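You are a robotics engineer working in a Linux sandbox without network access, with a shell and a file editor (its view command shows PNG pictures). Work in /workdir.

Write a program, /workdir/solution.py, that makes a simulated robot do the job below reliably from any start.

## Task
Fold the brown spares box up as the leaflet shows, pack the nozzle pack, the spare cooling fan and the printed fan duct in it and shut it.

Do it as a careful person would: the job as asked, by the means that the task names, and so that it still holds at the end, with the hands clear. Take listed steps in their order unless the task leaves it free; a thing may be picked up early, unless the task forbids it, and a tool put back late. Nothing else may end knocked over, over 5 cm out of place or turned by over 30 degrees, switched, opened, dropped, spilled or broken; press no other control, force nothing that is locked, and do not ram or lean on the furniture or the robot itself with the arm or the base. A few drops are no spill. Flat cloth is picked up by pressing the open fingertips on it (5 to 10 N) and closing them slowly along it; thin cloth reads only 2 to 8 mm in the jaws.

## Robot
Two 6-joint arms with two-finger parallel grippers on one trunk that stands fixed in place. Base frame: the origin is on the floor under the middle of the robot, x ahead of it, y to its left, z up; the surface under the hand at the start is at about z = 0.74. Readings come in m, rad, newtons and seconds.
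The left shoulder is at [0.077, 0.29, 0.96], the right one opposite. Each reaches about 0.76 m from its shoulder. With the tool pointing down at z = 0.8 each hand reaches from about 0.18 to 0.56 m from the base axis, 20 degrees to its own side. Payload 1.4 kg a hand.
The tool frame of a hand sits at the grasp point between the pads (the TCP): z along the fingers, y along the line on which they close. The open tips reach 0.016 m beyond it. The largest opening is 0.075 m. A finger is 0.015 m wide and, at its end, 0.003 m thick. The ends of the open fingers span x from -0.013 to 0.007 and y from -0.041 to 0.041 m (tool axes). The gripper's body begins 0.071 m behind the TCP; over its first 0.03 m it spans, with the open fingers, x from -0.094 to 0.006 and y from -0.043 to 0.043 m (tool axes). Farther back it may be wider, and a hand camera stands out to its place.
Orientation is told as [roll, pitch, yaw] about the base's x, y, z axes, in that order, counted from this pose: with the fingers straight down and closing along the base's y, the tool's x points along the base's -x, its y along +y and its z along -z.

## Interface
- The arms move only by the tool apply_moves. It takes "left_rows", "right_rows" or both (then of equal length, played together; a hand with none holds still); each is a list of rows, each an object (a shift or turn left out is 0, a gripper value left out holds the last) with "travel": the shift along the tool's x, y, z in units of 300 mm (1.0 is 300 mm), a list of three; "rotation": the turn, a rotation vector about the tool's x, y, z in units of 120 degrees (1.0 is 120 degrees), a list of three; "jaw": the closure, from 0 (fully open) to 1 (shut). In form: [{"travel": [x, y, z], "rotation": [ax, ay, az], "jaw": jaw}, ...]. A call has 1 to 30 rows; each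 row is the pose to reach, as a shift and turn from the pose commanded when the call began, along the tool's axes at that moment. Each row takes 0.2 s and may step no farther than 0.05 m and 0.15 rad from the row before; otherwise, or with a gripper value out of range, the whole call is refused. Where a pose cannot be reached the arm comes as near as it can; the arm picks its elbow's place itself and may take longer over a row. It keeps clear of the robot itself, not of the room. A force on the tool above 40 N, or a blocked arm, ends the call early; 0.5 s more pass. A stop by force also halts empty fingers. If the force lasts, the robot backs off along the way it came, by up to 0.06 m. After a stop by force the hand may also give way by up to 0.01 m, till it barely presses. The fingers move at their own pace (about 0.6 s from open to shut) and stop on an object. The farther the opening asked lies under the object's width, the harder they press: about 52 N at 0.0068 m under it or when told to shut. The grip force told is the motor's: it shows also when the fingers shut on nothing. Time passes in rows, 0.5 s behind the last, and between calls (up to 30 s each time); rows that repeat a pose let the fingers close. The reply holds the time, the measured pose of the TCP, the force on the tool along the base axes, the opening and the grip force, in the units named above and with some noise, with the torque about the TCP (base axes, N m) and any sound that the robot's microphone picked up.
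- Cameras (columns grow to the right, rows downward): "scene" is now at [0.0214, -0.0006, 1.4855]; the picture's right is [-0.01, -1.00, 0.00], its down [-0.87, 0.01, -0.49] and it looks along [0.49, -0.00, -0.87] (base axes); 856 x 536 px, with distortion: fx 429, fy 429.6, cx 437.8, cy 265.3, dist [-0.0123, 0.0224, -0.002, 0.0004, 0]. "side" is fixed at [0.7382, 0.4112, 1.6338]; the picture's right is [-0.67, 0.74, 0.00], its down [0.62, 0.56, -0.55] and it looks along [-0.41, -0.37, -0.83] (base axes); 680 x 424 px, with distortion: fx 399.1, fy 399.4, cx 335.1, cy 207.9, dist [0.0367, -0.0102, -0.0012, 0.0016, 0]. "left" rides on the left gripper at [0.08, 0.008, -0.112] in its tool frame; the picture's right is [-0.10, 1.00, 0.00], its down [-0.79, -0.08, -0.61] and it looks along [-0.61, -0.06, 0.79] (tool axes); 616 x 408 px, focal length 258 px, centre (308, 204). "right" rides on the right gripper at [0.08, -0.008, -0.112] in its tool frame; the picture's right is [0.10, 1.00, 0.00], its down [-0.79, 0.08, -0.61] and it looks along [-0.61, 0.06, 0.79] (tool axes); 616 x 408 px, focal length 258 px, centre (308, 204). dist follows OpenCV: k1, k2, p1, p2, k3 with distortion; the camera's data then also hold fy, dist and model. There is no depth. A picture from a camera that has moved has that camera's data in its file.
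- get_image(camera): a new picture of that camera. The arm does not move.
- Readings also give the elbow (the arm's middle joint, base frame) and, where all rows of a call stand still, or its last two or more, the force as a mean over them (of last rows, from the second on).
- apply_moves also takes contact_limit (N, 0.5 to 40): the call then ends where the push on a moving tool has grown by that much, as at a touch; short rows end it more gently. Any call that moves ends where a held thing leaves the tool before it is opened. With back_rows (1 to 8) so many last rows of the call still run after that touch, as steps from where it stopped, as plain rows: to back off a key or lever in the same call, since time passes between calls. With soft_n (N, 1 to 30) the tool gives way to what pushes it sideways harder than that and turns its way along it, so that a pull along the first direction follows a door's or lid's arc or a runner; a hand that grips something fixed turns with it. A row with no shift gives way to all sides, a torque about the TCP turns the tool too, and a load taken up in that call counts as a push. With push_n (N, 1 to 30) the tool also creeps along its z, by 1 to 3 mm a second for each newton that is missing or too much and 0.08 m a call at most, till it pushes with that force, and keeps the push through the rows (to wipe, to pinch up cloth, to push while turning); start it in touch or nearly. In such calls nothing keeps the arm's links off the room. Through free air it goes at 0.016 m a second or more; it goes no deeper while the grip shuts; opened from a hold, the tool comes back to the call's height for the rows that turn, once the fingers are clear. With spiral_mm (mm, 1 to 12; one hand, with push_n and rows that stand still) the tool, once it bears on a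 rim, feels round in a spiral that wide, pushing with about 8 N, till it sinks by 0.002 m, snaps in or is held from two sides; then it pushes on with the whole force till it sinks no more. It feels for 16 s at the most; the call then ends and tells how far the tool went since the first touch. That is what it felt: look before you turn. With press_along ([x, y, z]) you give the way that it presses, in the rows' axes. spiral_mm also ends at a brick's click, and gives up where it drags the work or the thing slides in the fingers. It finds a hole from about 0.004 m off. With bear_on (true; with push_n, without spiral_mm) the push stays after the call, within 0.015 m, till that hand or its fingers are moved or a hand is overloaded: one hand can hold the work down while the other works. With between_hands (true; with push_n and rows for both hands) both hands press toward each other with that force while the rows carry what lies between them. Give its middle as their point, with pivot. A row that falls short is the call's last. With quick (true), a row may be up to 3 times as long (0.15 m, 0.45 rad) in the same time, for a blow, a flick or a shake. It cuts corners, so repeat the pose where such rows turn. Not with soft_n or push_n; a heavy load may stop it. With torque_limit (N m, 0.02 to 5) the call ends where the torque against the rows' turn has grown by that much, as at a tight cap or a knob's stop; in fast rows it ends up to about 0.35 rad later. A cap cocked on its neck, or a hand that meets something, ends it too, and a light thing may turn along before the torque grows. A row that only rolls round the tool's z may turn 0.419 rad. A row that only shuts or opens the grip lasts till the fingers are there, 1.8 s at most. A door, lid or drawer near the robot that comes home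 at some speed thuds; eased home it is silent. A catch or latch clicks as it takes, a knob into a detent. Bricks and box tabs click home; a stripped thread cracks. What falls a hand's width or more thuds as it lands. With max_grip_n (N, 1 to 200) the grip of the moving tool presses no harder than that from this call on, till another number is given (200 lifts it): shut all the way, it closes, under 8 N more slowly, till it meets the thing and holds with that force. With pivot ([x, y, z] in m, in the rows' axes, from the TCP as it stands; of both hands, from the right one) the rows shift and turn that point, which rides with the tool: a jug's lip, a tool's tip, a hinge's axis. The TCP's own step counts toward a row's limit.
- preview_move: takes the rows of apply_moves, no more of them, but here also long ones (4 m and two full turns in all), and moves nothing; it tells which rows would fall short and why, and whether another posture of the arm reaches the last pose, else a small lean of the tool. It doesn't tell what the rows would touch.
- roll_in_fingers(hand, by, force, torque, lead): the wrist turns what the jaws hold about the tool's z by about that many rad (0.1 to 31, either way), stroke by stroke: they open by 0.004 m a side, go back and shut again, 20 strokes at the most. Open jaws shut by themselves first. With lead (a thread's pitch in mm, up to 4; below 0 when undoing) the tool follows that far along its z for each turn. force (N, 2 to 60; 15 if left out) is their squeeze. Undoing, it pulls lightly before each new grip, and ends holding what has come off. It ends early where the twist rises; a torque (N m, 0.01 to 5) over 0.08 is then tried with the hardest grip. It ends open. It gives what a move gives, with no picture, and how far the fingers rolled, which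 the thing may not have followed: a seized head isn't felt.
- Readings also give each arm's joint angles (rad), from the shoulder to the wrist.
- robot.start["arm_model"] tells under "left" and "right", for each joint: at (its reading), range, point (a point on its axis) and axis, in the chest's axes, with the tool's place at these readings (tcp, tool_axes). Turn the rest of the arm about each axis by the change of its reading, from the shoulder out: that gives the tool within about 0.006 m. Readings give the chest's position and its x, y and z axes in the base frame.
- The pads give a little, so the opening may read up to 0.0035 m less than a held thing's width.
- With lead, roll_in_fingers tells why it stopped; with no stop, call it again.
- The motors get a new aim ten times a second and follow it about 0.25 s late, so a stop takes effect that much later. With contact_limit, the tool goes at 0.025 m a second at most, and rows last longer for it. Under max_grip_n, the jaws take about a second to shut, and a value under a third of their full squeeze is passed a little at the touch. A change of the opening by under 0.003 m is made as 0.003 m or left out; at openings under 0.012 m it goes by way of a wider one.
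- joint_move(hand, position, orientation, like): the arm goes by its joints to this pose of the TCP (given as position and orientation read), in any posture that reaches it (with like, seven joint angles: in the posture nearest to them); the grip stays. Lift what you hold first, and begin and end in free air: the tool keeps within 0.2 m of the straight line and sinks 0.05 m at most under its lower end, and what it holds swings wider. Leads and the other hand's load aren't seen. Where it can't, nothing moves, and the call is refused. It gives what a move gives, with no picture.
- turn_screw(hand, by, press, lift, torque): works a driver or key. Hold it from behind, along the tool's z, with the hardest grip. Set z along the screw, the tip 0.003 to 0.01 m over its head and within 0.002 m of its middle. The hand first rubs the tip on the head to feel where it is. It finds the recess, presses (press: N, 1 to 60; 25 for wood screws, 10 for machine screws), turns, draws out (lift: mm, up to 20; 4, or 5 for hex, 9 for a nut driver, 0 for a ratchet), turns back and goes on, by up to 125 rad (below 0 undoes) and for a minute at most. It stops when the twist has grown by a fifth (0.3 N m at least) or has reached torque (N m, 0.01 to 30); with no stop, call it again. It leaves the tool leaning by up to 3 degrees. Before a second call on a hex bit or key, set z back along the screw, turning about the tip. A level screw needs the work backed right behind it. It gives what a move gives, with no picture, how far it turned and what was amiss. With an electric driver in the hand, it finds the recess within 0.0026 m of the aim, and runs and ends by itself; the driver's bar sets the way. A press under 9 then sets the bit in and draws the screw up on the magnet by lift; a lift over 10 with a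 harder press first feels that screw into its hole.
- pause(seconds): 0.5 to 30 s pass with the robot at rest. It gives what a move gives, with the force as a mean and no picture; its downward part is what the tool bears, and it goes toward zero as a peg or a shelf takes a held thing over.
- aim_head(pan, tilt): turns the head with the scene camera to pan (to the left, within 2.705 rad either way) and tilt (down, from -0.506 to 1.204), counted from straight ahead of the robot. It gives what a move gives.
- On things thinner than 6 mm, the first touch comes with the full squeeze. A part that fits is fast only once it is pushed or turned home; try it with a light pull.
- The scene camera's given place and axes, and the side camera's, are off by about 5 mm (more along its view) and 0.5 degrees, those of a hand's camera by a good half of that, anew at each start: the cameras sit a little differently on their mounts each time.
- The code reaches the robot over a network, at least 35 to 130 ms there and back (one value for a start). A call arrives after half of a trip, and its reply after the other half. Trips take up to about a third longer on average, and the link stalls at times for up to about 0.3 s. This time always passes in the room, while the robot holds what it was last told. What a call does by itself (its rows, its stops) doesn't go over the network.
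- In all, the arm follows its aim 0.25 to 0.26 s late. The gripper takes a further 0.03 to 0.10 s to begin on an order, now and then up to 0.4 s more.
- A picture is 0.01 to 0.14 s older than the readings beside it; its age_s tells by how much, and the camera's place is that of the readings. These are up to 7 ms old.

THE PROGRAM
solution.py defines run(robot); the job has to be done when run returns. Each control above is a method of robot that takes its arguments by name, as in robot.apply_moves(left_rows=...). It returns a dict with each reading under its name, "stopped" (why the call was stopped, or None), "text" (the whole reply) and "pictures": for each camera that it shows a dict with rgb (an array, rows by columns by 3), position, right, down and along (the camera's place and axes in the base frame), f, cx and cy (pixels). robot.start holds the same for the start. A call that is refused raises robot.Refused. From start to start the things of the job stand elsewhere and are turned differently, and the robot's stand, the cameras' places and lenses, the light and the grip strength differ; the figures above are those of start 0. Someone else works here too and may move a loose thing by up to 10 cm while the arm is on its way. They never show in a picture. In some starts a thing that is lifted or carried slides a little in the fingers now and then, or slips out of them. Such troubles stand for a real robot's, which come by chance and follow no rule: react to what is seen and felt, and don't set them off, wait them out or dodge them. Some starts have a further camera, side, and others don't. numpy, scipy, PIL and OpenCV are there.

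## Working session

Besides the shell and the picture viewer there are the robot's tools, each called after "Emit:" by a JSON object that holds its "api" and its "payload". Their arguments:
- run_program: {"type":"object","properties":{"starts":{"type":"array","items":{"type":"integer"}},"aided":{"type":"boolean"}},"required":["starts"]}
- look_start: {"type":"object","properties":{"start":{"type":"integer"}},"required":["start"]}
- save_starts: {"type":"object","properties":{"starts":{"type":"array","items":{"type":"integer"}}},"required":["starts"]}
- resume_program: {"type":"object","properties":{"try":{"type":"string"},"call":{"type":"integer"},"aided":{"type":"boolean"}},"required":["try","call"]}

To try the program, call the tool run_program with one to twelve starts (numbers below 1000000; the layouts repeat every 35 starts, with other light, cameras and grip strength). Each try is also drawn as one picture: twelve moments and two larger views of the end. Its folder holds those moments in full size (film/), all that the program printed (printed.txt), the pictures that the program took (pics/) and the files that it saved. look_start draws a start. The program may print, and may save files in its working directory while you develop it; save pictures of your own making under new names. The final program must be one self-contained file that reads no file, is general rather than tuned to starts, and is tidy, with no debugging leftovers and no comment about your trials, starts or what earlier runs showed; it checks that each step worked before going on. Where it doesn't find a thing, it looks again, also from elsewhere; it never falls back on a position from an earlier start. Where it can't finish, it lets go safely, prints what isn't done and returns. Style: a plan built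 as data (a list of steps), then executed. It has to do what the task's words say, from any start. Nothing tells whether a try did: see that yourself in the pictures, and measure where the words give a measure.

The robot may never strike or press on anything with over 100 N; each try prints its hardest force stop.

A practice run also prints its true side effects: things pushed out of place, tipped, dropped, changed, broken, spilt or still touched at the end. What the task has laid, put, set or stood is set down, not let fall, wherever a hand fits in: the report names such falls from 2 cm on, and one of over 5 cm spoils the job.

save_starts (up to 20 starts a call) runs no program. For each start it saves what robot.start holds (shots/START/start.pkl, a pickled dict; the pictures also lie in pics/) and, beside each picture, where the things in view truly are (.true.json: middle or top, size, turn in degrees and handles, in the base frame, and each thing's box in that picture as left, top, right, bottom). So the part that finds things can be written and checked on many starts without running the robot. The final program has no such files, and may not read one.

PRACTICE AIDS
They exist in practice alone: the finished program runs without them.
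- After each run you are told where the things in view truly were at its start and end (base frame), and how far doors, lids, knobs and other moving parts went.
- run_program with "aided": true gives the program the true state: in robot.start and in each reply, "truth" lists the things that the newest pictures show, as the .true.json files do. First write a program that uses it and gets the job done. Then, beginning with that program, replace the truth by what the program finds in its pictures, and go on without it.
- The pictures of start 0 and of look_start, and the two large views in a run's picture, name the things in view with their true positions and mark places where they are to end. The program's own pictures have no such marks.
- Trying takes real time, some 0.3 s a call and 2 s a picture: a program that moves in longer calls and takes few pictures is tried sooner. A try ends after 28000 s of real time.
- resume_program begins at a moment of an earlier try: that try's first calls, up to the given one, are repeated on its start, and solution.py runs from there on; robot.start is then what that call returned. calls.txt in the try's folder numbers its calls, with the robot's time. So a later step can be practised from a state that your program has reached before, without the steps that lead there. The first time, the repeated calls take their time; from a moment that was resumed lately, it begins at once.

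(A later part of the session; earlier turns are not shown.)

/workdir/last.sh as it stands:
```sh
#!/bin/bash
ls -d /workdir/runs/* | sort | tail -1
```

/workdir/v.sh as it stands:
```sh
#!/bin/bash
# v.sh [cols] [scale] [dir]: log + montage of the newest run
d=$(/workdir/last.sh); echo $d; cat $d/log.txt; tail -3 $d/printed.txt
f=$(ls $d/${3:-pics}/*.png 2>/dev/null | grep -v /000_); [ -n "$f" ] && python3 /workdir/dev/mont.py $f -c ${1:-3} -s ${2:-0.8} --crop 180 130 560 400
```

```bash
cd /workdir && cat exp/e5.py && cat src/60_fold.py
```

```text
def main(rig):
    remark(rig); cheat(rig)
    rig.pinch('left','inner',46.8,140,[36,28],places=range(-20,21,5),steepest=30); cheat(rig)
    rig.pinch('left','inner',46.8,170,[53],places=range(-20,21,5),steepest=30); cheat(rig); mark(rig,'inner')
    rig.pinch('left','front',56,92,[12],places=(-20,-25,-15,-30),steepest=45); cheat(rig)
    rig.pinch('left','front',56,92,[16],places=(-20,-25,-15,-30),steepest=50); cheat(rig)
    if rig.box['front']<48: rig.pinch('left','front',56,88,[22],places=(-20,-25,-15,-30),steepest=50); cheat(rig)
    mark(rig,'front')
    rig.squeeze_roll('left',True); cheat(rig); rig.look('left'); snap(rig); mark(rig,'tuck')
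    if rig.box['front']>66:
        rig.press_roll('left'); cheat(rig); rig.look('left'); mark(rig,'press')
        rig.squeeze_roll('left',False); cheat(rig); rig.look('left'); snap(rig); mark(rig,'home')
run=runner(main,'033:ears')
# ---------------------------------------------------------------- folding

SETTING = 10          # seconds for which a crease is held bent


def rest_angle(peak):
    """Where a crease springs back to after it was held at this angle."""
    return max(0.0, 0.61 * peak - 2.3)


def peak_for(rest):
    return (rest + 2.3) / 0.61


def pinch_course(length, start, inset, most_lean, peak):
    """Panel angle, lean of the hand and gap (degrees, mm) while a panel is pinched up.

    One fingertip presses on the card inset mm inside the crease. The other finger takes the panel's edge, and
    the hand leans over so that the edge need not slide on it until the panel is steep enough to do so.
    """
    def edge(angle):
        return np.array([inset + length * cos(angle) + 1.4 * sin(angle), length * sin(angle) - 1.4 * cos(angle) - 1.4])

    course, height = [], max(edge(start)[1], 0)
    for angle in np.arange(start, peak + 2, 2.0):
        corner = edge(angle)
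        lean = np.degrees(np.arctan2(corner[1], corner[0]) - np.arcsin(min(1, height / norm(corner))))
        if lean > most_lean and angle - most_lean < 42:
            break
        lean = min(max([lean, min(angle - 55, 30)] + [row[1] for row in course[-1:]]), most_lean)
        closing = np.array([cos(lean), sin(lean)])
        if corner @ closing < 4:
            break
        across = (inset * sin(angle) + 1.4 + 1.4 * cos(angle)) / sin(angle - lean) if angle > 90 + lean else np.inf
        course.append((angle, lean, across if angle > 90 + lean else corner @ closing))
    return course


def held(box, name, spot, heading, flip, gap=0.0):
    """The hand with a panel between its pads: tips at spot, fingers toward heading (mm and degrees, lying flat)."""
    axes = box.turns[INDEX[name]]
    R = tool_axes(axes @ (cos(heading), sin(heading), 0), closing=flip * axes[:, 2])
    return Pose(box.at(*spot, 0, on=name) + 0.006 * R[:, 0], R, gap)


class Folder(Rig):
    """Folds single creases."""

    def plan_pinch(self, hand, name, length, start, insets, peak, places, leans):
        """The way of pinching that gets the panel farthest: inset, place along the crease, finger, pitch, lean."""
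        ways, touching = [], moved_by(name)
        for inset, along, inner, pitch in product(insets, places, (1, -1), (0, -15, -30)):
            crease = Crease(self.box, name, along)
            for lean in leans:
                course = pinch_course(length, start, inset, lean, peak)
                rows = course[:-1:8] + course[-1:]
                ease = self.ease(hand, [self.pinch_pose(crease, inset, inner, pitch, row) for row in rows], touching)
                if ease:
                    score = min(course[-1][0], peak) + 40 * min(ease, 0.3) - abs(pitch) / 5 - abs(along) / 20
                    ways.append((score - abs(inset - insets[0]) / 3, inset, along, inner, pitch, lean))
                    break
        if not ways:
            raise Setback(f"the {hand} arm does not reach the {name}")
        return max(ways)[1:]

    @staticmethod
    def pinch_pose(crease, inset, inner, pitch, row, press=0.0, share=0.0):
        _, lean, gap = row
        force = -press * crease.up
        return Pose(crease.at(-inset, 0, 1.4), crease.astride(90 + lean, inner, pitch), min(gap / 1000, OPEN), inner,
                    force, np.cross(crease.way(lean) * share * gap / 1000, force))

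    def pinch(self, hand, name, length, peak, insets, places=(0,), steepest=60):
        """One stroke that bends a panel up from card that lies on the table; returns the angle reached."""
        start = max(0.0, self.box[name])
        leans = [lean for lean in (60, 50, 45, 40, 35, 30, 25, 20) if lean <= min(steepest, 45 if start < 9 else 60)]
        inset, along, inner, pitch, lean = self.plan_pinch(hand, name, length, start, insets, peak, places, leans)
        course = pinch_course(length, start, inset, lean, peak)
        log('  pinch',name,f'start {start:.0f} inset {inset:.0f}',along,inner,pitch,lean,np.round(course[-1]))

        def pose(row, *load):
            return self.pinch_pose(crease, inset, inner, pitch, row, *load)

        def extent(box):
            corners = np.vstack([box.corners(n) for n in moved_by(name) if abs(AXIS[INDEX[n]] @ AXIS[INDEX[name]]) > 0.5])
            return ((corners - crease.origin) @ np.column_stack([crease.out, crease.up])).max(0) * 1000

        crease = Crease(self.box, name, along)
        width, height = extent(self.box)
        wide = (*course[0][:2], max(course[0][2], inset + width) + 12)
        aside = crease.out * max(0, wide[2] - 75) / 1000
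        over = crease.up * (height + 22) / 1000 + aside
        self.go(hand, pose(wide).changed(over))
        self.look(hand)
        crease = Crease(self.box, name, along)
        flat = 0.2 * (start < 9)
        self.follow(0.005, **{hand: [pose(wide).changed(over), pose(wide).changed(0.005 * crease.up + aside),
                                     pose(wide).changed(0.003 * crease.up), pose(wide).changed(-0.001 * crease.up),
                                     pose(wide, 22, 1.5 * flat)]})
        self.follow(0.002, 10, 0.006, **{hand: [pose(course[0], 22, flat)] * 3})
        trace('bite',self,hand)
        rest, lean = rest_angle(course[-1][0]), course[-1][1]
        width, height = extent(self.box.folded(**{name: rest}))
        loose = (rest, 0.4 * lean, min(74, inset + max(width, 0) + 14))
        away = pose(loose).changed(crease.up * (max(height, length) + 15) / 1000)
        try:
            self.follow(0.006, 10, 0.005, **{hand: [pose(row, 22) for row in course[2:-1:3] + course[-1:]]})
            trace('bent',self,hand)
            self.wait(SETTING)
            self.follow(**{hand: [pose((0, lean, course[-1][2] + 6), 15), pose(loose, 12), pose(loose), away]})
        except Slipped:
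            self.follow(**{hand: [self.goal[hand].by(inner).changed(0.004 * crease.up, gap=OPEN), away.changed(0.01 * Z, gap=OPEN)]})
        trace('off',self,hand)
        self.belief.loosen(0.006, 2)
        return course[-1][0]

    def raise_panel(self, hand, name, length, rest, inside=(3, 45), beyond=10, **options):
        for _ in range(6):
            start = max(0.0, self.box[name])
            inset = inside[0] if start < 9 else np.clip(63 - length * cos(start), *inside)
            insets = [inset] + [inset - less for less in (8, 16) if inset - less > inside[0]]
            peak = self.pinch(hand, name, length, peak_for(rest) + beyond, insets, **options)
            if self.gauge(hand, name, start, max(start, rest_angle(peak - 0.8 * beyond))) > rest - 6:
                return
        raise Setback(f"the {name} does not stay up")

    def plan_bend(self, hand, name, spots, headings, start, peak):
        """The grip on a panel's faces that turns it farthest, its angles and the arm's postures."""
        ways = []
        for spot, heading, flip in product(spots, headings, (1, -1)):
            for first in (start, start + 12, start + 24):
                angles = np.linspace(first, peak, int((peak - first) / 8) + 2)
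                poses = [held(self.box.folded(**{name: a}), name, spot, heading, flip, CARD) for a in angles]
                postures, margins = self.rehearse(hand, poses, moved_by(name))
                if postures:
                    score = angles[len(postures) - 1] + 20 * min(margins[-1], 0.3) - (first - start) / 4
                    ways.append((score - abs(heading - headings[0]) / 5, -len(ways), (spot, heading, flip),
                                 angles[:len(postures)], postures))
                    break
        if not ways:
            raise Setback(f"the {hand} arm does not reach the {name}")
        return max(ways)[2:]

    def bend(self, hand, name, spots, headings, peak, bearing=None, **meanwhile):
        """Grip a panel by its faces and turn it about its crease; returns the angle reached.

        The hand leans on the table through the card at the point bearing (mm, box frame), so that the box stays.
        """
        grip, angles, postures = self.plan_bend(hand, name, spots, headings, self.box[name], peak)
        log('  bend',name,fm(np.hstack(grip)),np.round(angles[[0,-1]]))

        def pose(angle, gap=0.0, back=0.0, **others):
            there = held(self.box.folded(**{name: angle}, **others), name, *grip, gap)
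            return there.changed(-back * there.R[:, 2])

        def leaning(angle):
            there, force = pose(angle, **meanwhile), -Z * np.interp(angle, (0, 120), (4, 10)) * (bearing is not None)
            return there.changed(force=force, torque=np.cross(self.box.at(*bearing or Z) - there.tip, force))

        wide = 0.024 + (angles[0] - self.box[name]) / 900
        self.go(hand, pose(angles[0], wide, 0.035))
        self.look(hand)
        self.follow(0.005, **{hand: [pose(angles[0], wide, 0.03), pose(angles[0], wide)]})
        self.follow(0.004, **{hand: [pose(angles[0])] * 3})
        trace('grip',self,hand)
        for part in np.array_split(angles,4):
            self.follow(**{hand: [leaning(angle) for angle in part]})
            trace('bent',self,hand)
        self.wait(SETTING)
        rest = max(rest_angle(angles[-1]), angles[0])
        self.follow(**{hand: [leaning(angle) for angle in np.linspace(angles[-1], rest, 6)] + [pose(rest, **meanwhile)]})
        trace('back',self,hand)
        self.follow(**{hand: [pose(rest, 0.024, **meanwhile)] * 3 + [pose(rest, 0.024, 0.035, **meanwhile)]})
        trace('off',self,hand)
        self.belief.loosen(0.008, 3)
        return angles[-1]

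    def fold_ear(self, hand, name, rest):
        side = "side" + name[-1]
        sx, sy = np.sign(PIVOT[INDEX[name], :2])
        headings = [90 + 90 * sx + pitch for pitch in (0, 15, -15, 30, -30)]
        for _ in range(3):
            start = self.box[name]
            peak = self.bend(hand, name, [(sx * 117, sy * 106)], headings, peak_for(rest), (sx * 80, sy * 40, 0),
                             **{side: 88})
            self.belief.expect(2, **{side: self.box[side]})
            if self.gauge(hand, name, start, max(start, rest_angle(peak))) > rest - 7:
                return
        raise Setback(f"the {name} does not stay in")

    def squeeze_roll(self, hand, draw):
        """Draw the front wall up by its inner wall, press that down over the ears and squeeze the two together."""
        wall, top, inner = (self.box[name] for name in ("front", "top", "inner"))
        # front wall, top, inner wall (degrees), fingertip from the inner crease, slack of the outer finger (mm), push (N)
        course = [(wall, top, inner, 14, 40, 0, 0), (wall + 2, top, inner + 6, 14, 36, 1.5, 2.5)]
        course += [(w, top, inner + 6, 14, 25, 2, 3) for w in np.linspace(wall + 8, 89, 4)]
        course += [(89, top, 118, 19, 12, 1, 4), (89, max(top, 10), 128, 25, 5, 0, 5)]
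        if not draw:
            course = [(wall, top, inner, 22, 20, 0, 0), (max(wall, 85), top, inner + 8, 25, 8, 0, 3)]
        course += [(90, max(top, 30), min(128, 165 - top), 32, 0, 0, 3), (90, max(top, 56), 180 - max(top, 56), 38, -1, 0, 0)]

        def poses(finger, pitch):
            R, out = Crease(self.box, "front").astride(90, finger, pitch), []
            for w, t, i, reach, slack, inward, down in course:
                box = self.box.folded(front=w, top=t, inner=i)
                tip = box.at(0, -124.7 - reach, -1.4, on="inner") - 0.003 * box.R[:, 1] * (w + t + i < 180)
                gap = (tip - box.at(0, -118, -1.4, on="front")) @ box.R[:, 1] + slack / 1000
                out.append(Pose(tip + 0.012 * R[:, 0], R, min(gap, OPEN), finger, box.R @ (0, inward, -down)))
            return [out[0].changed(0.045 * Z)] + out

        way = max(product((1, -1), (0, -15, -30)), key=lambda w: min(self.ease(hand, poses(*w)), 0.3) + w[1] / 200)
        log('  tuck',way,self.ease(hand, poses(*way)))
        self.go(hand, poses(*way)[0])
        self.look(hand)
        stroke = poses(*way)
        for pose in stroke[1:]:
            self.follow(0.004, bite=0.009 * (pose.gap < 0.02), **{hand: pose})
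            trace('tuck',self,hand)
            if self.here(hand).by(way[0]).tip[2] - pose.tip[2] > 0.016: break
        self.wait(SETTING)
        trace('held',self,hand)
        free = self.here(hand).by(-way[0]).changed(gap=max(0.04, self.arms[hand].gap + 0.015))
        clear = free.changed(-0.012 * self.box.R[:, 1], gap=0.066)
        self.follow(0.004, **{hand: [free, clear, clear.changed(0.07 * Z)]})
        trace('off',self,hand)

    def press_roll(self, hand):
        """Press the front wall's top flat, so that the inner wall sinks to the bottom."""
        wall, top = self.box["front"], self.box["top"]
        course = [(wall, top, 0, 0), (wall + 3, top + 3, 2, 7), (88, top + 5, 1.5, 8), (89, 56, 1, 22), (89, 75, 0, 28), (89, 92, 0, 30)]

        def poses(side, pitch):
            R = self.box.R @ about(Y, pitch) @ tool_axes(-Z, camera=side * Y)
            out = [Pose(self.box.folded(front=w, top=t).at(0, -124.7, -1.4, on="top") + 0.001 * Z, R, 0.0, 0, self.box.R @ (0, inward, -down))
                   for w, t, inward, down in course]
            return [out[0].changed(0.04 * Z)] + out

        way = max(product((1, -1), (0, -15, -30)), key=lambda w: min(self.ease(hand, poses(*w)), 0.3) + w[1] / 200)
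        log('  press',way,self.ease(hand, poses(*way)))
        self.go(hand, poses(*way)[0].changed(gap=0.05))
        self.look(hand)
        stroke = poses(*way)
        for pose in stroke:
            self.follow(0.004, **{hand: pose})
            trace('press',self,hand)
        self.wait(SETTING)
        trace('held',self,hand)
        self.follow(**{hand: [stroke[-1].changed(force=(0, 0, 0)), stroke[0]]})
        trace('off',self,hand)
```

Emit:
{"api": "resume_program", "payload": {"try": "033_start0", "call": 153, "aided": true}}

```text
start 0: the program ran to its end; ended at 636 s after 51 calls; force stops 0; side effects: none; picture: runs/039_start0/film.png
truly, at the start (base frame, m): brown spares box middle [0.389, 0.134, 0.741], turned -5.0 degrees; nozzle pack middle [0.34, -0.228, 0.758], turned 111.0 degrees; brown spares box inside top [0.389, 0.136, 0.743], turned -5.0 degrees; spare cooling fan middle [0.499, -0.167, 0.759], turned 111.0 degrees; printed fan duct middle [0.42, -0.198, 0.759], turned 111.0 degrees; spares order board middle [0.424, -0.196, 0.744], turned 111.0 degrees; brown spares box left side middle [0.278, 0.144, 0.741], turned to -0.0 degrees (shut 90.0, open 0.0); brown spares box left front ear middle [0.27, 0.049, 0.741], turned to -0.0 degrees (shut 90.0, open 0.0); brown spares box left back ear middle [0.286, 0.237, 0.741], turned to 0.0 degrees (shut 90.0, open 0.0); brown spares box front wall middle [0.381, 0.041, 0.741], turned to -0.0 degrees (shut 90.0, open 0.0); brown spares box back wall middle [0.397, 0.228, 0.741], turned to -0.0 degrees (shut 90.0, open 0.0); brown spares box inner wall middle [0.376, -0.014, 0.741], turned to 0.0 degrees (shut 90.0, open 0.0); brown spares box wall top middle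 [0.379, 0.013, 0.741], turned to -0.0 degrees (shut 90.0, open 0.0); brown spares box left lid wing middle [0.305, 0.327, 0.741], turned to 0.0 degrees (shut 90.0, open 0.0); brown spares box right side middle [0.5, 0.125, 0.741], turned to -0.0 degrees (shut 90.0, open 0.0); brown spares box lid middle [0.404, 0.316, 0.741], turned to -0.0 degrees (shut 90.0, open 0.0)
truly, at the end (base frame, m): brown spares box middle [0.396, 0.271, 0.742], turned -6.0 degrees; nozzle pack middle [0.34, -0.228, 0.758], turned 111.0 degrees; brown spares box inside top [0.396, 0.273, 0.743], turned -6.0 degrees; spare cooling fan middle [0.499, -0.167, 0.759], turned 111.0 degrees; printed fan duct middle [0.42, -0.198, 0.759], turned 111.0 degrees; brown spares box inner wall middle [0.386, 0.179, 0.796], turned to 92.8 degrees (shut 90.0, open 0.0); brown spares box wall top middle [0.384, 0.164, 0.777], turned to 0.8 degrees (shut 90.0, open 0.0); brown spares box front wall middle [0.386, 0.184, 0.758], turned to 42.6 degrees (shut 90.0, open 0.0); brown spares box left front ear middle [0.329, 0.213, 0.769], turned to 92.1 degrees (shut 90.0, open 0.0); brown spares box right front ear middle [0.448, 0.198, 0.769], turned to 88.6 degrees (shut 90.0, open 0.0); brown spares box left side middle [0.307, 0.281, 0.766], turned to 82.9 degrees (shut 90.0, open 0.0); brown spares box right side middle [0.485, 0.261, 0.766], turned to 83.6 degrees (shut 90.0, open 0.0); brown spares box left back ear middle [0.341, 0.343, 0.769], turned to 90.9 degrees (shut 90.0, open 0.0); brown spares box right back ear middle [0.465, 0.329, 0.769], turned to 90.8 degrees (shut 90.0, open 0.0); brown spares box back wall middle [0.407, 0.364, 0.742], turned to -0.0 degrees (shut 90.0, open 0.0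); box leaflet middle [0.668, 0.182, 0.873], turned -81.0 degrees
truly, parts that move: brown spares box left side turns from 90 (shut) to 0 (open) degrees: -0 at the start, -0 to 89.6 on the way, 82.9 at the end; brown spares box left front ear turns from 90 (shut) to 0 (open) degrees: -0 at the start, -0 to 154.9 on the way, 92.1 at the end; brown spares box left back ear turns from 90 (shut) to 0 (open) degrees: 0 at the start, -0.2 to 153.5 on the way, 90.9 at the end; brown spares box front wall turns from 90 (shut) to 0 (open) degrees: -0 at the start, -0.1 to 91.6 on the way, 42.6 at the end; brown spares box back wall turns from 90 (shut) to 0 (open) degrees: -0 at the start, -0.3 to 0.2 on the way, -0 at the end; brown spares box inner wall turns from 90 (shut) to 0 (open) degrees: 0 at the start, 0 to 155 on the way, 92.8 at the end; brown spares box wall top turns from 90 (shut) to 0 (open) degrees: -0 at the start, -0.4 to 9.6 on the way, 0.8 at the end; brown spares box left lid wing turns from 90 (shut) to 0 (open) degrees: 0 at the start, 0 to 0 on the way, 0 at the end
```

```bash
cd /workdir && ./v.sh | cut -c1-220 | tail -80
```

```text
/workdir/runs/039_start0
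  pinch inner start 38 inset 36 -5 1 -15 30 [140.  30.  25.]
    look 155 left 168/187 -2.5,-1.9,0.3 top=8/1 inner=43/51
157 bite l:-6,-100,3 e -1,-11,6 dR -2,0,-0 F -1,2,26 g68/0 | box 1,2,1 y-0 t0 inner=51 fearL=91 fearR=88 sideL=84 sideR=86 bearL=91 bearR=91
158 bent l:-8,-113,7 e -3,-24,9 dR -6,-0,-3 F -0,-6,20 g46/9 | box 1,2,1 y-0 t0 inner=80 fearR=86
160 off l:-6,-83,58 e -1,-3,0 dR -1,0,-0 F -1,0,-2 g56/0 | box 4,15,1 y-1 t0 inner=51
  pinch inner start 51 inset 53 -5 1 -15 30 [171.  30.  13.]
    look 162 left 172/190 -0.7,-13.7,0.5 
164 bite l:-4,-78,3 e 1,-7,3 dR -1,-0,-0 F 0,1,24 g69/1 | box 1,5,1 y-0 t0 inner=55
165 bent l:-7,-84,4 e -2,-13,4 dR -2,0,-1 F 1,-3,21 g14/10 | box 1,5,1 y-0 t0 inner=155 top=10
167 off l:-4,-71,63 e 1,-0,0 dR -1,-0,-0 F -0,1,-2 g67/0 | box 2,5,1 y-0 t0 inner=93 top=2
== mark inner call 167 t=530
  pinch front start 0 inset 12 -15 1 0 45 [56. 45. 63.]
    look 169 left 248/316 1.9,-4.6,-0.6 
171 bite l:-18,-59,2 e -3,-2,0 dR 0,-0,0 F 1,-1,22 g68/6 | box 2,-0,-0 y-0 t0 
172 bent l:-16,-68,5 e -1,-11,3 dR -1,-0,-0 F 1,-2,21 g57/4 | box 3,1,-0 y-0 t0 front=50 inner=98 top=4
174 off l:-16,-61,84 e -1,-4,0 dR -1,0,-0 F 0,0,-1 g72/0 | box 3,1,1 y-0 t0 inner=93 top=1 front=26
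  pinch front start 26 inset 16 -15 1 0 50 [92. 50. 52.]
    look 176 left 290/362 -0.8,-0.7,0.6 
178 bite l:-18,-54,2 e -3,-1,1 dR 0,0,-0 F -1,-1,22 g64/8 | box 3,1,-0 y-0 t0 
    >> 179 stopped in row 12 (left hand): the held thing left the tool; the commanded pose is now the measured one
180 off l:-13,-50,84 e 2,3,-13 dR 4,-2,-0 F -4,3,-1 g75/0 | box 3,15,1 y-0 t0 front=33 fearR=89
  pinch front start 33 inset 22 -15 1 0 50 [89. 38. 53.]
    look 183 left 298/345 -1.3,-13.9,-0.3 
185 bite l:-17,-46,2 e -2,1,0 dR 1,0,-0 F 2,-2,23 g63/1 | box 2,-0,-0 y-0 t0 front=41
186 bent l:-17,-51,4 e -2,-4,2 dR 0,0,0 F 1,0,23 g48/5 | box 2,-0,-0 y-0 t0 front=92 fearL=101 fearR=104 sideR=84
188 off l:-15,-49,86 e -0,-2,-0 dR -1,0,0 F 0,1,-2 g69/0 | box 2,-0,1 y-0 t0 front=53 fearL=93 fearR=89
== mark front call 188 t=601
  tuck (1, 0) 0.5495128370761512
    look 190 left 211/229 1.0,3.5,-0.3 
191 tuck l:-12,-94,52 e -0,0,-1 dR -0,0,-0 F -0,1,1 g45/0 | box 3,3,1 y-0 t0 
192 tuck l:-16,-83,47 e -4,9,-5 dR 2,1,-0 F 1,-2,0 g42/0 | box 2,23,1 y-1 t0 front=44
193 tuck l:-16,-74,47 e -4,12,-8 dR 2,1,-0 F 1,-1,-0 g32/0 | box 2,32,1 y-1 t0 
194 tuck l:-16,-66,49 e -4,11,-7 dR 3,1,-0 F 2,-1,-1 g35/0 | box 2,38,1 y-1 t0 
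195 tuck l:-16,-58,50 e -4,10,-6 dR 3,1,-0 F 1,-2,-0 g35/0 | box 2,44,1 y-1 t0 
196 tuck l:-16,-45,49 e -4,10,-5 dR 2,1,-1 F 1,-2,1 g41/0 | box 1,57,1 y-1 t0 inner=97
197 tuck l:-15,-50,42 e -3,3,-6 dR 1,0,-0 F 0,-1,2 g31/0 | box 3,62,1 y-1 t0 front=36
198 tuck l:-17,-52,26 e -5,-1,-13 dR 0,1,-0 F 0,-1,1 g25/0 | box 2,68,1 y-1 t0 inner=93 front=42
199 tuck l:-16,-56,17 e -4,-4,-8 dR 0,1,-0 F -2,1,-0 g10/0 | box 2,68,1 y-1 t0 
200 tuck l:-12,-67,15 e 0,-5,-0 dR -0,-0,-0 F -3,2,1 g0/40 | box 2,68,1 y-1 t0 
201 held l:-12,-67,15 e 0,-5,0 dR -0,-0,-0 F -1,1,0 g0/40 | box 2,68,1 y-1 t0 
202 off l:-11,-80,84 e 1,-1,-0 dR -0,0,0 F -1,0,-1 g66/0 | box 2,104,1 y-0 t0 
    look 203 left 14/348 -0.3,0.4,0.4 
== mark tuck call 204 t=636
```

```bash
cd /workdir; cat src/50_rig.py
```

```text
# ---------------------------------------------------------------- moving

class Pose:
    """A pose of the tool, told by the tip of one finger (-1, 1) or the middle between the tips (0)."""

    def __init__(self, tip, R, gap=OPEN, finger=0, force=(0, 0, 0), torque=(0, 0, 0)):
        self.tip, self.R, self.gap, self.finger = np.array(tip, float), R, gap, finger
        self.force, self.torque = np.array(force, float), np.array(torque, float)

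    @property
    def point(self):
        return np.array([0.001, self.finger * max(self.gap, 0) / 2, REACH])

    @property
    def p(self):
        return self.tip - self.R @ self.point

    def changed(self, shift=(0, 0, 0), **changes):
        return Pose(**{**vars(self), "tip": self.tip + shift, **changes})

    def by(self, finger):
        """The same pose, told by another finger."""
        return self.changed(self.R[:, 1] * (finger - self.finger) * self.gap / 2, finger=finger)

    def toward(self, other, share):
        start = vars(self.by(other.finger))
        blend = {key: start[key] + (value - start[key]) * share for key, value in vars(other).items() if key != "R"}
        return Pose(R=self.R @ turn(rotvec(self.R.T @ other.R) * share), **blend)


def tool_axes(fingers, camera=None, closing=None):
    """Tool axes from the fingers' direction and roughly where the camera sits or the jaws close."""
    z = unit(fingers)
    y = unit(np.cross(z, camera)) if closing is None else unit(closing - z * (z @ closing))
    return np.column_stack([np.cross(y, z), y, z])


class Rig:
    """The robot, moved by joint paths and by true poses."""

    def __init__(self, robot):
        self.robot = robot
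        self.arms = {hand: Arm(hand, robot.start) for hand in HANDS}
        self.belief, self.room = Belief(self.arms), Room(self.arms)
        self.goal = {hand: self.here(hand) for hand in HANDS}

    @property
    def box(self):
        return self.belief.box

    def here(self, hand):
        arm = self.arms[hand]
        p, R = arm.pose()
        return Pose(p + R @ (0.001, 0, REACH), R, arm.gap)

    def take(self, reply):
        for arm in self.arms.values():
            arm.read(reply)
        return reply

    def play(self, paths, **options):
        """Run through joint paths {hand: [(readings, gap), ...]}, a row for each entry."""
        while any(paths.values()):
            paths = {hand: self.paced(hand, path) for hand, path in paths.items()}
            count = max(len(path) for path in paths.values())
            paths = {hand: path + path[-1:] * (count - len(path)) for hand, path in paths.items()}
            rows = {hand + "_rows": self.arms[hand].rows(path[:30]) for hand, path in paths.items()}
            reply = self.take(self.robot.apply_moves(**rows, **options))
            why = reply["stopped"] or ("out of reach" if "short by" in reply["text"] else None)
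            if why:
                for hand in paths:
                    self.arms[hand].aim_here()
                    self.arms[hand].adrift = True
                    self.goal[hand] = self.here(hand)
                raise (Slipped if "left the tool" in why else Setback)("a move ended early: " + why)
            paths = {hand: path[30:] for hand, path in paths.items()}

    def paced(self, hand, path):
        """The path with rows put in wherever a step would be too long."""
        arm, out = self.arms[hand], []
        last, last_pose = arm.wanted, arm.chain(arm.wanted)
        for q, gap in path:
            p, R = arm.chain(q)[:2]
            count = int(max(norm(p - last_pose[0]) / 0.036, norm(rotvec(last_pose[1].T @ R)) / 0.11,
                            abs(q - last).max() / 0.14)) + 1
            out += [(last + (q - last) * k / count, gap) for k in range(1, count + 1)]
            last, last_pose = q, (p, R)
        return out

    def joint_path(self, hand, poses):
        arm, path = self.arms[hand], []
        q = arm.q
        for pose in poses:
            q, short = arm.solve(pose.p, pose.R, q)
            if short > 0.004:
                raise Setback(f"the {hand} arm does not reach")
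            aim = q + arm.straining(q, pose.tip, pose.force, pose.torque)
            path.append((np.clip(aim, arm.limits[0] + 0.01, arm.limits[1] - 0.01), pose.gap))
        return path

    def follow(self, step=0.008, squeeze=200, bite=0.0, **routes):
        """Take each hand through its poses in straight lines, by about step (m) a row.

        The jaws aim bite (m) under the poses' gap, and press with squeeze (N) at most.
        """
        routes = {hand: [self.goal[hand]] + (r if isinstance(r, list) else [r]) for hand, r in routes.items()}
        legs = max(len(r) for r in routes.values())
        routes = {hand: r + r[-1:] * (legs - len(r)) for hand, r in routes.items()}
        dense = {hand: [] for hand in routes}
        for k in range(legs - 1):
            count = int(max(max(norm(a.p - b.p), 0.06 * norm(rotvec(a.R.T @ b.R)), abs(a.gap - b.gap) / 2,
                                norm(a.force - b.force) * step / 4) / step
                            for a, b in (r[k:k + 2] for r in routes.values()))) + 1
            for hand, r in routes.items():
                dense[hand] += [r[k].toward(r[k + 1], (j + 1) / count) for j in range(count)]
        paths = {hand: self.joint_path(hand, poses) for hand, poses in dense.items()}
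        self.goal.update({hand: r[-1] for hand, r in routes.items()})
        self.play({hand: [(q, gap - bite) for q, gap in path] for hand, path in paths.items()}, max_grip_n=squeeze)

    def wait(self, seconds):
        self.take(self.robot.pause(seconds=seconds))

    def swing(self, hand, postures, gap):
        """Go by the joints through these postures."""
        path, last = [], self.arms[hand].wanted
        for q in postures:
            count = int(abs(q - last).max() / 0.1) + 1
            path += [(last + (q - last) * k / count, gap) for k in range(1, count + 1)]
            last = q
        self.play({hand: path})
        self.goal[hand] = self.here(hand)

    def other_balls(self, hand):
        other = self.arms[OTHER[hand]]
        return balls(other, other.q, other.gap)

    def posture(self, hand, pose):
        """Readings that reach the pose, or None."""
        arm = self.arms[hand]
        bearing = np.arctan2(*(pose.p - arm.points[0])[1::-1])
        for seed in (arm.q, arm.facing(bearing)):
            q, short = arm.solve(pose.p, pose.R, seed)
            if short < 0.001:
                return q
        return None

    def rehearse(self, hand, poses, touching=NAMES):
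        """Postures for as many of the poses as the arm can go through, and its least margin up to each.

        The hand may touch the panels named in touching, and those that lie flat.
        """
        arm, q = self.arms[hand], self.posture(hand, poses[0])
        postures, margins, touching = [], [1.0], [*touching, *self.box.flat()]
        for pose in poses if q is not None else ():
            before = q
            q, short = arm.solve(pose.p, pose.R, q)
            margin = min((q - arm.limits[0]).min(), (arm.limits[1] - q).min(), (q[2] - 0.15) / 2,
                         30 * self.room.clearance(hand, q, pose.gap),
                         0.06 + 20 * (self.box.distance(balls(arm, q, pose.gap), touching) - RADII).min())
            if short > 0.001 or abs(q - before).max() > 1.2 or margin < 0.06:
                break
            postures.append(q)
            margins.append(min(margin, margins[-1]))
        return postures, margins[1:]

    def ease(self, hand, poses, touching=NAMES):
        """The least margin with which an arm goes through all these poses, 0 if it cannot."""
        postures, margins = self.rehearse(hand, poses, touching)
        return margins[-1] if len(postures) == len(poses) else 0.0

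    def go(self, hand, pose):
        """Bring the hand to the pose through free air."""
        q = self.posture(hand, pose)
        if q is None:
            raise Setback(f"the {hand} arm does not reach")
        self.go_to_posture(hand, q, pose.gap)
        self.goal[hand] = pose

    def go_to_posture(self, hand, q, gap):
        arm = self.arms[hand]
        way = self.room.route(hand, arm.wanted, q, max(gap, arm.gap), self.box, self.other_balls(hand))
        self.swing(hand, way, gap)
        if arm.adrift:
            p, R = arm.aim_pose
            angles = Rotation.from_matrix(R @ np.diag([-1.0, 1.0, -1.0])).as_euler("xyz")
            self.take(self.robot.joint_move(hand=hand, position=p.tolist(), orientation=angles.tolist(),
                                            like=np.insert(arm.aim, 2, 0).tolist()))
            arm.adrift = False

    def look(self, name, guesses=(lambda: None,)):
        return self.belief.see_best(self.picture(name), name, guesses, self.room.hides)

    def gauge(self, hand, name, low, high):
        """Look how far a crease stands, which is somewhere from low to high."""
        angles = np.linspace(high, low, int((high - low) / 18) + 2)
        self.look(hand, [partial(self.belief.expect, 8, **{name: angle}) for angle in angles])
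        return self.box[name]

    def picture(self, name):
        camera = Camera(self.robot.get_image(camera=name)["pictures"][name])
        if name in HANDS:
            arm = self.arms[name]
            R = camera.R @ arm.eye_axes.T
            p, _, points, axes = arm.chain(arm.q)
            crept = np.r_[camera.p - R @ arm.eye - arm.told[0], rotvec(R @ arm.told[1].T)]
            arm.q = arm.q + np.linalg.lstsq(arm.jacobian(p, points, axes), crept, rcond=0.02)[0]
            arm.told = camera.p - R @ arm.eye, R
            self.belief.fade_play(name)
        self.belief.set_camera(camera, name)
        return camera
```

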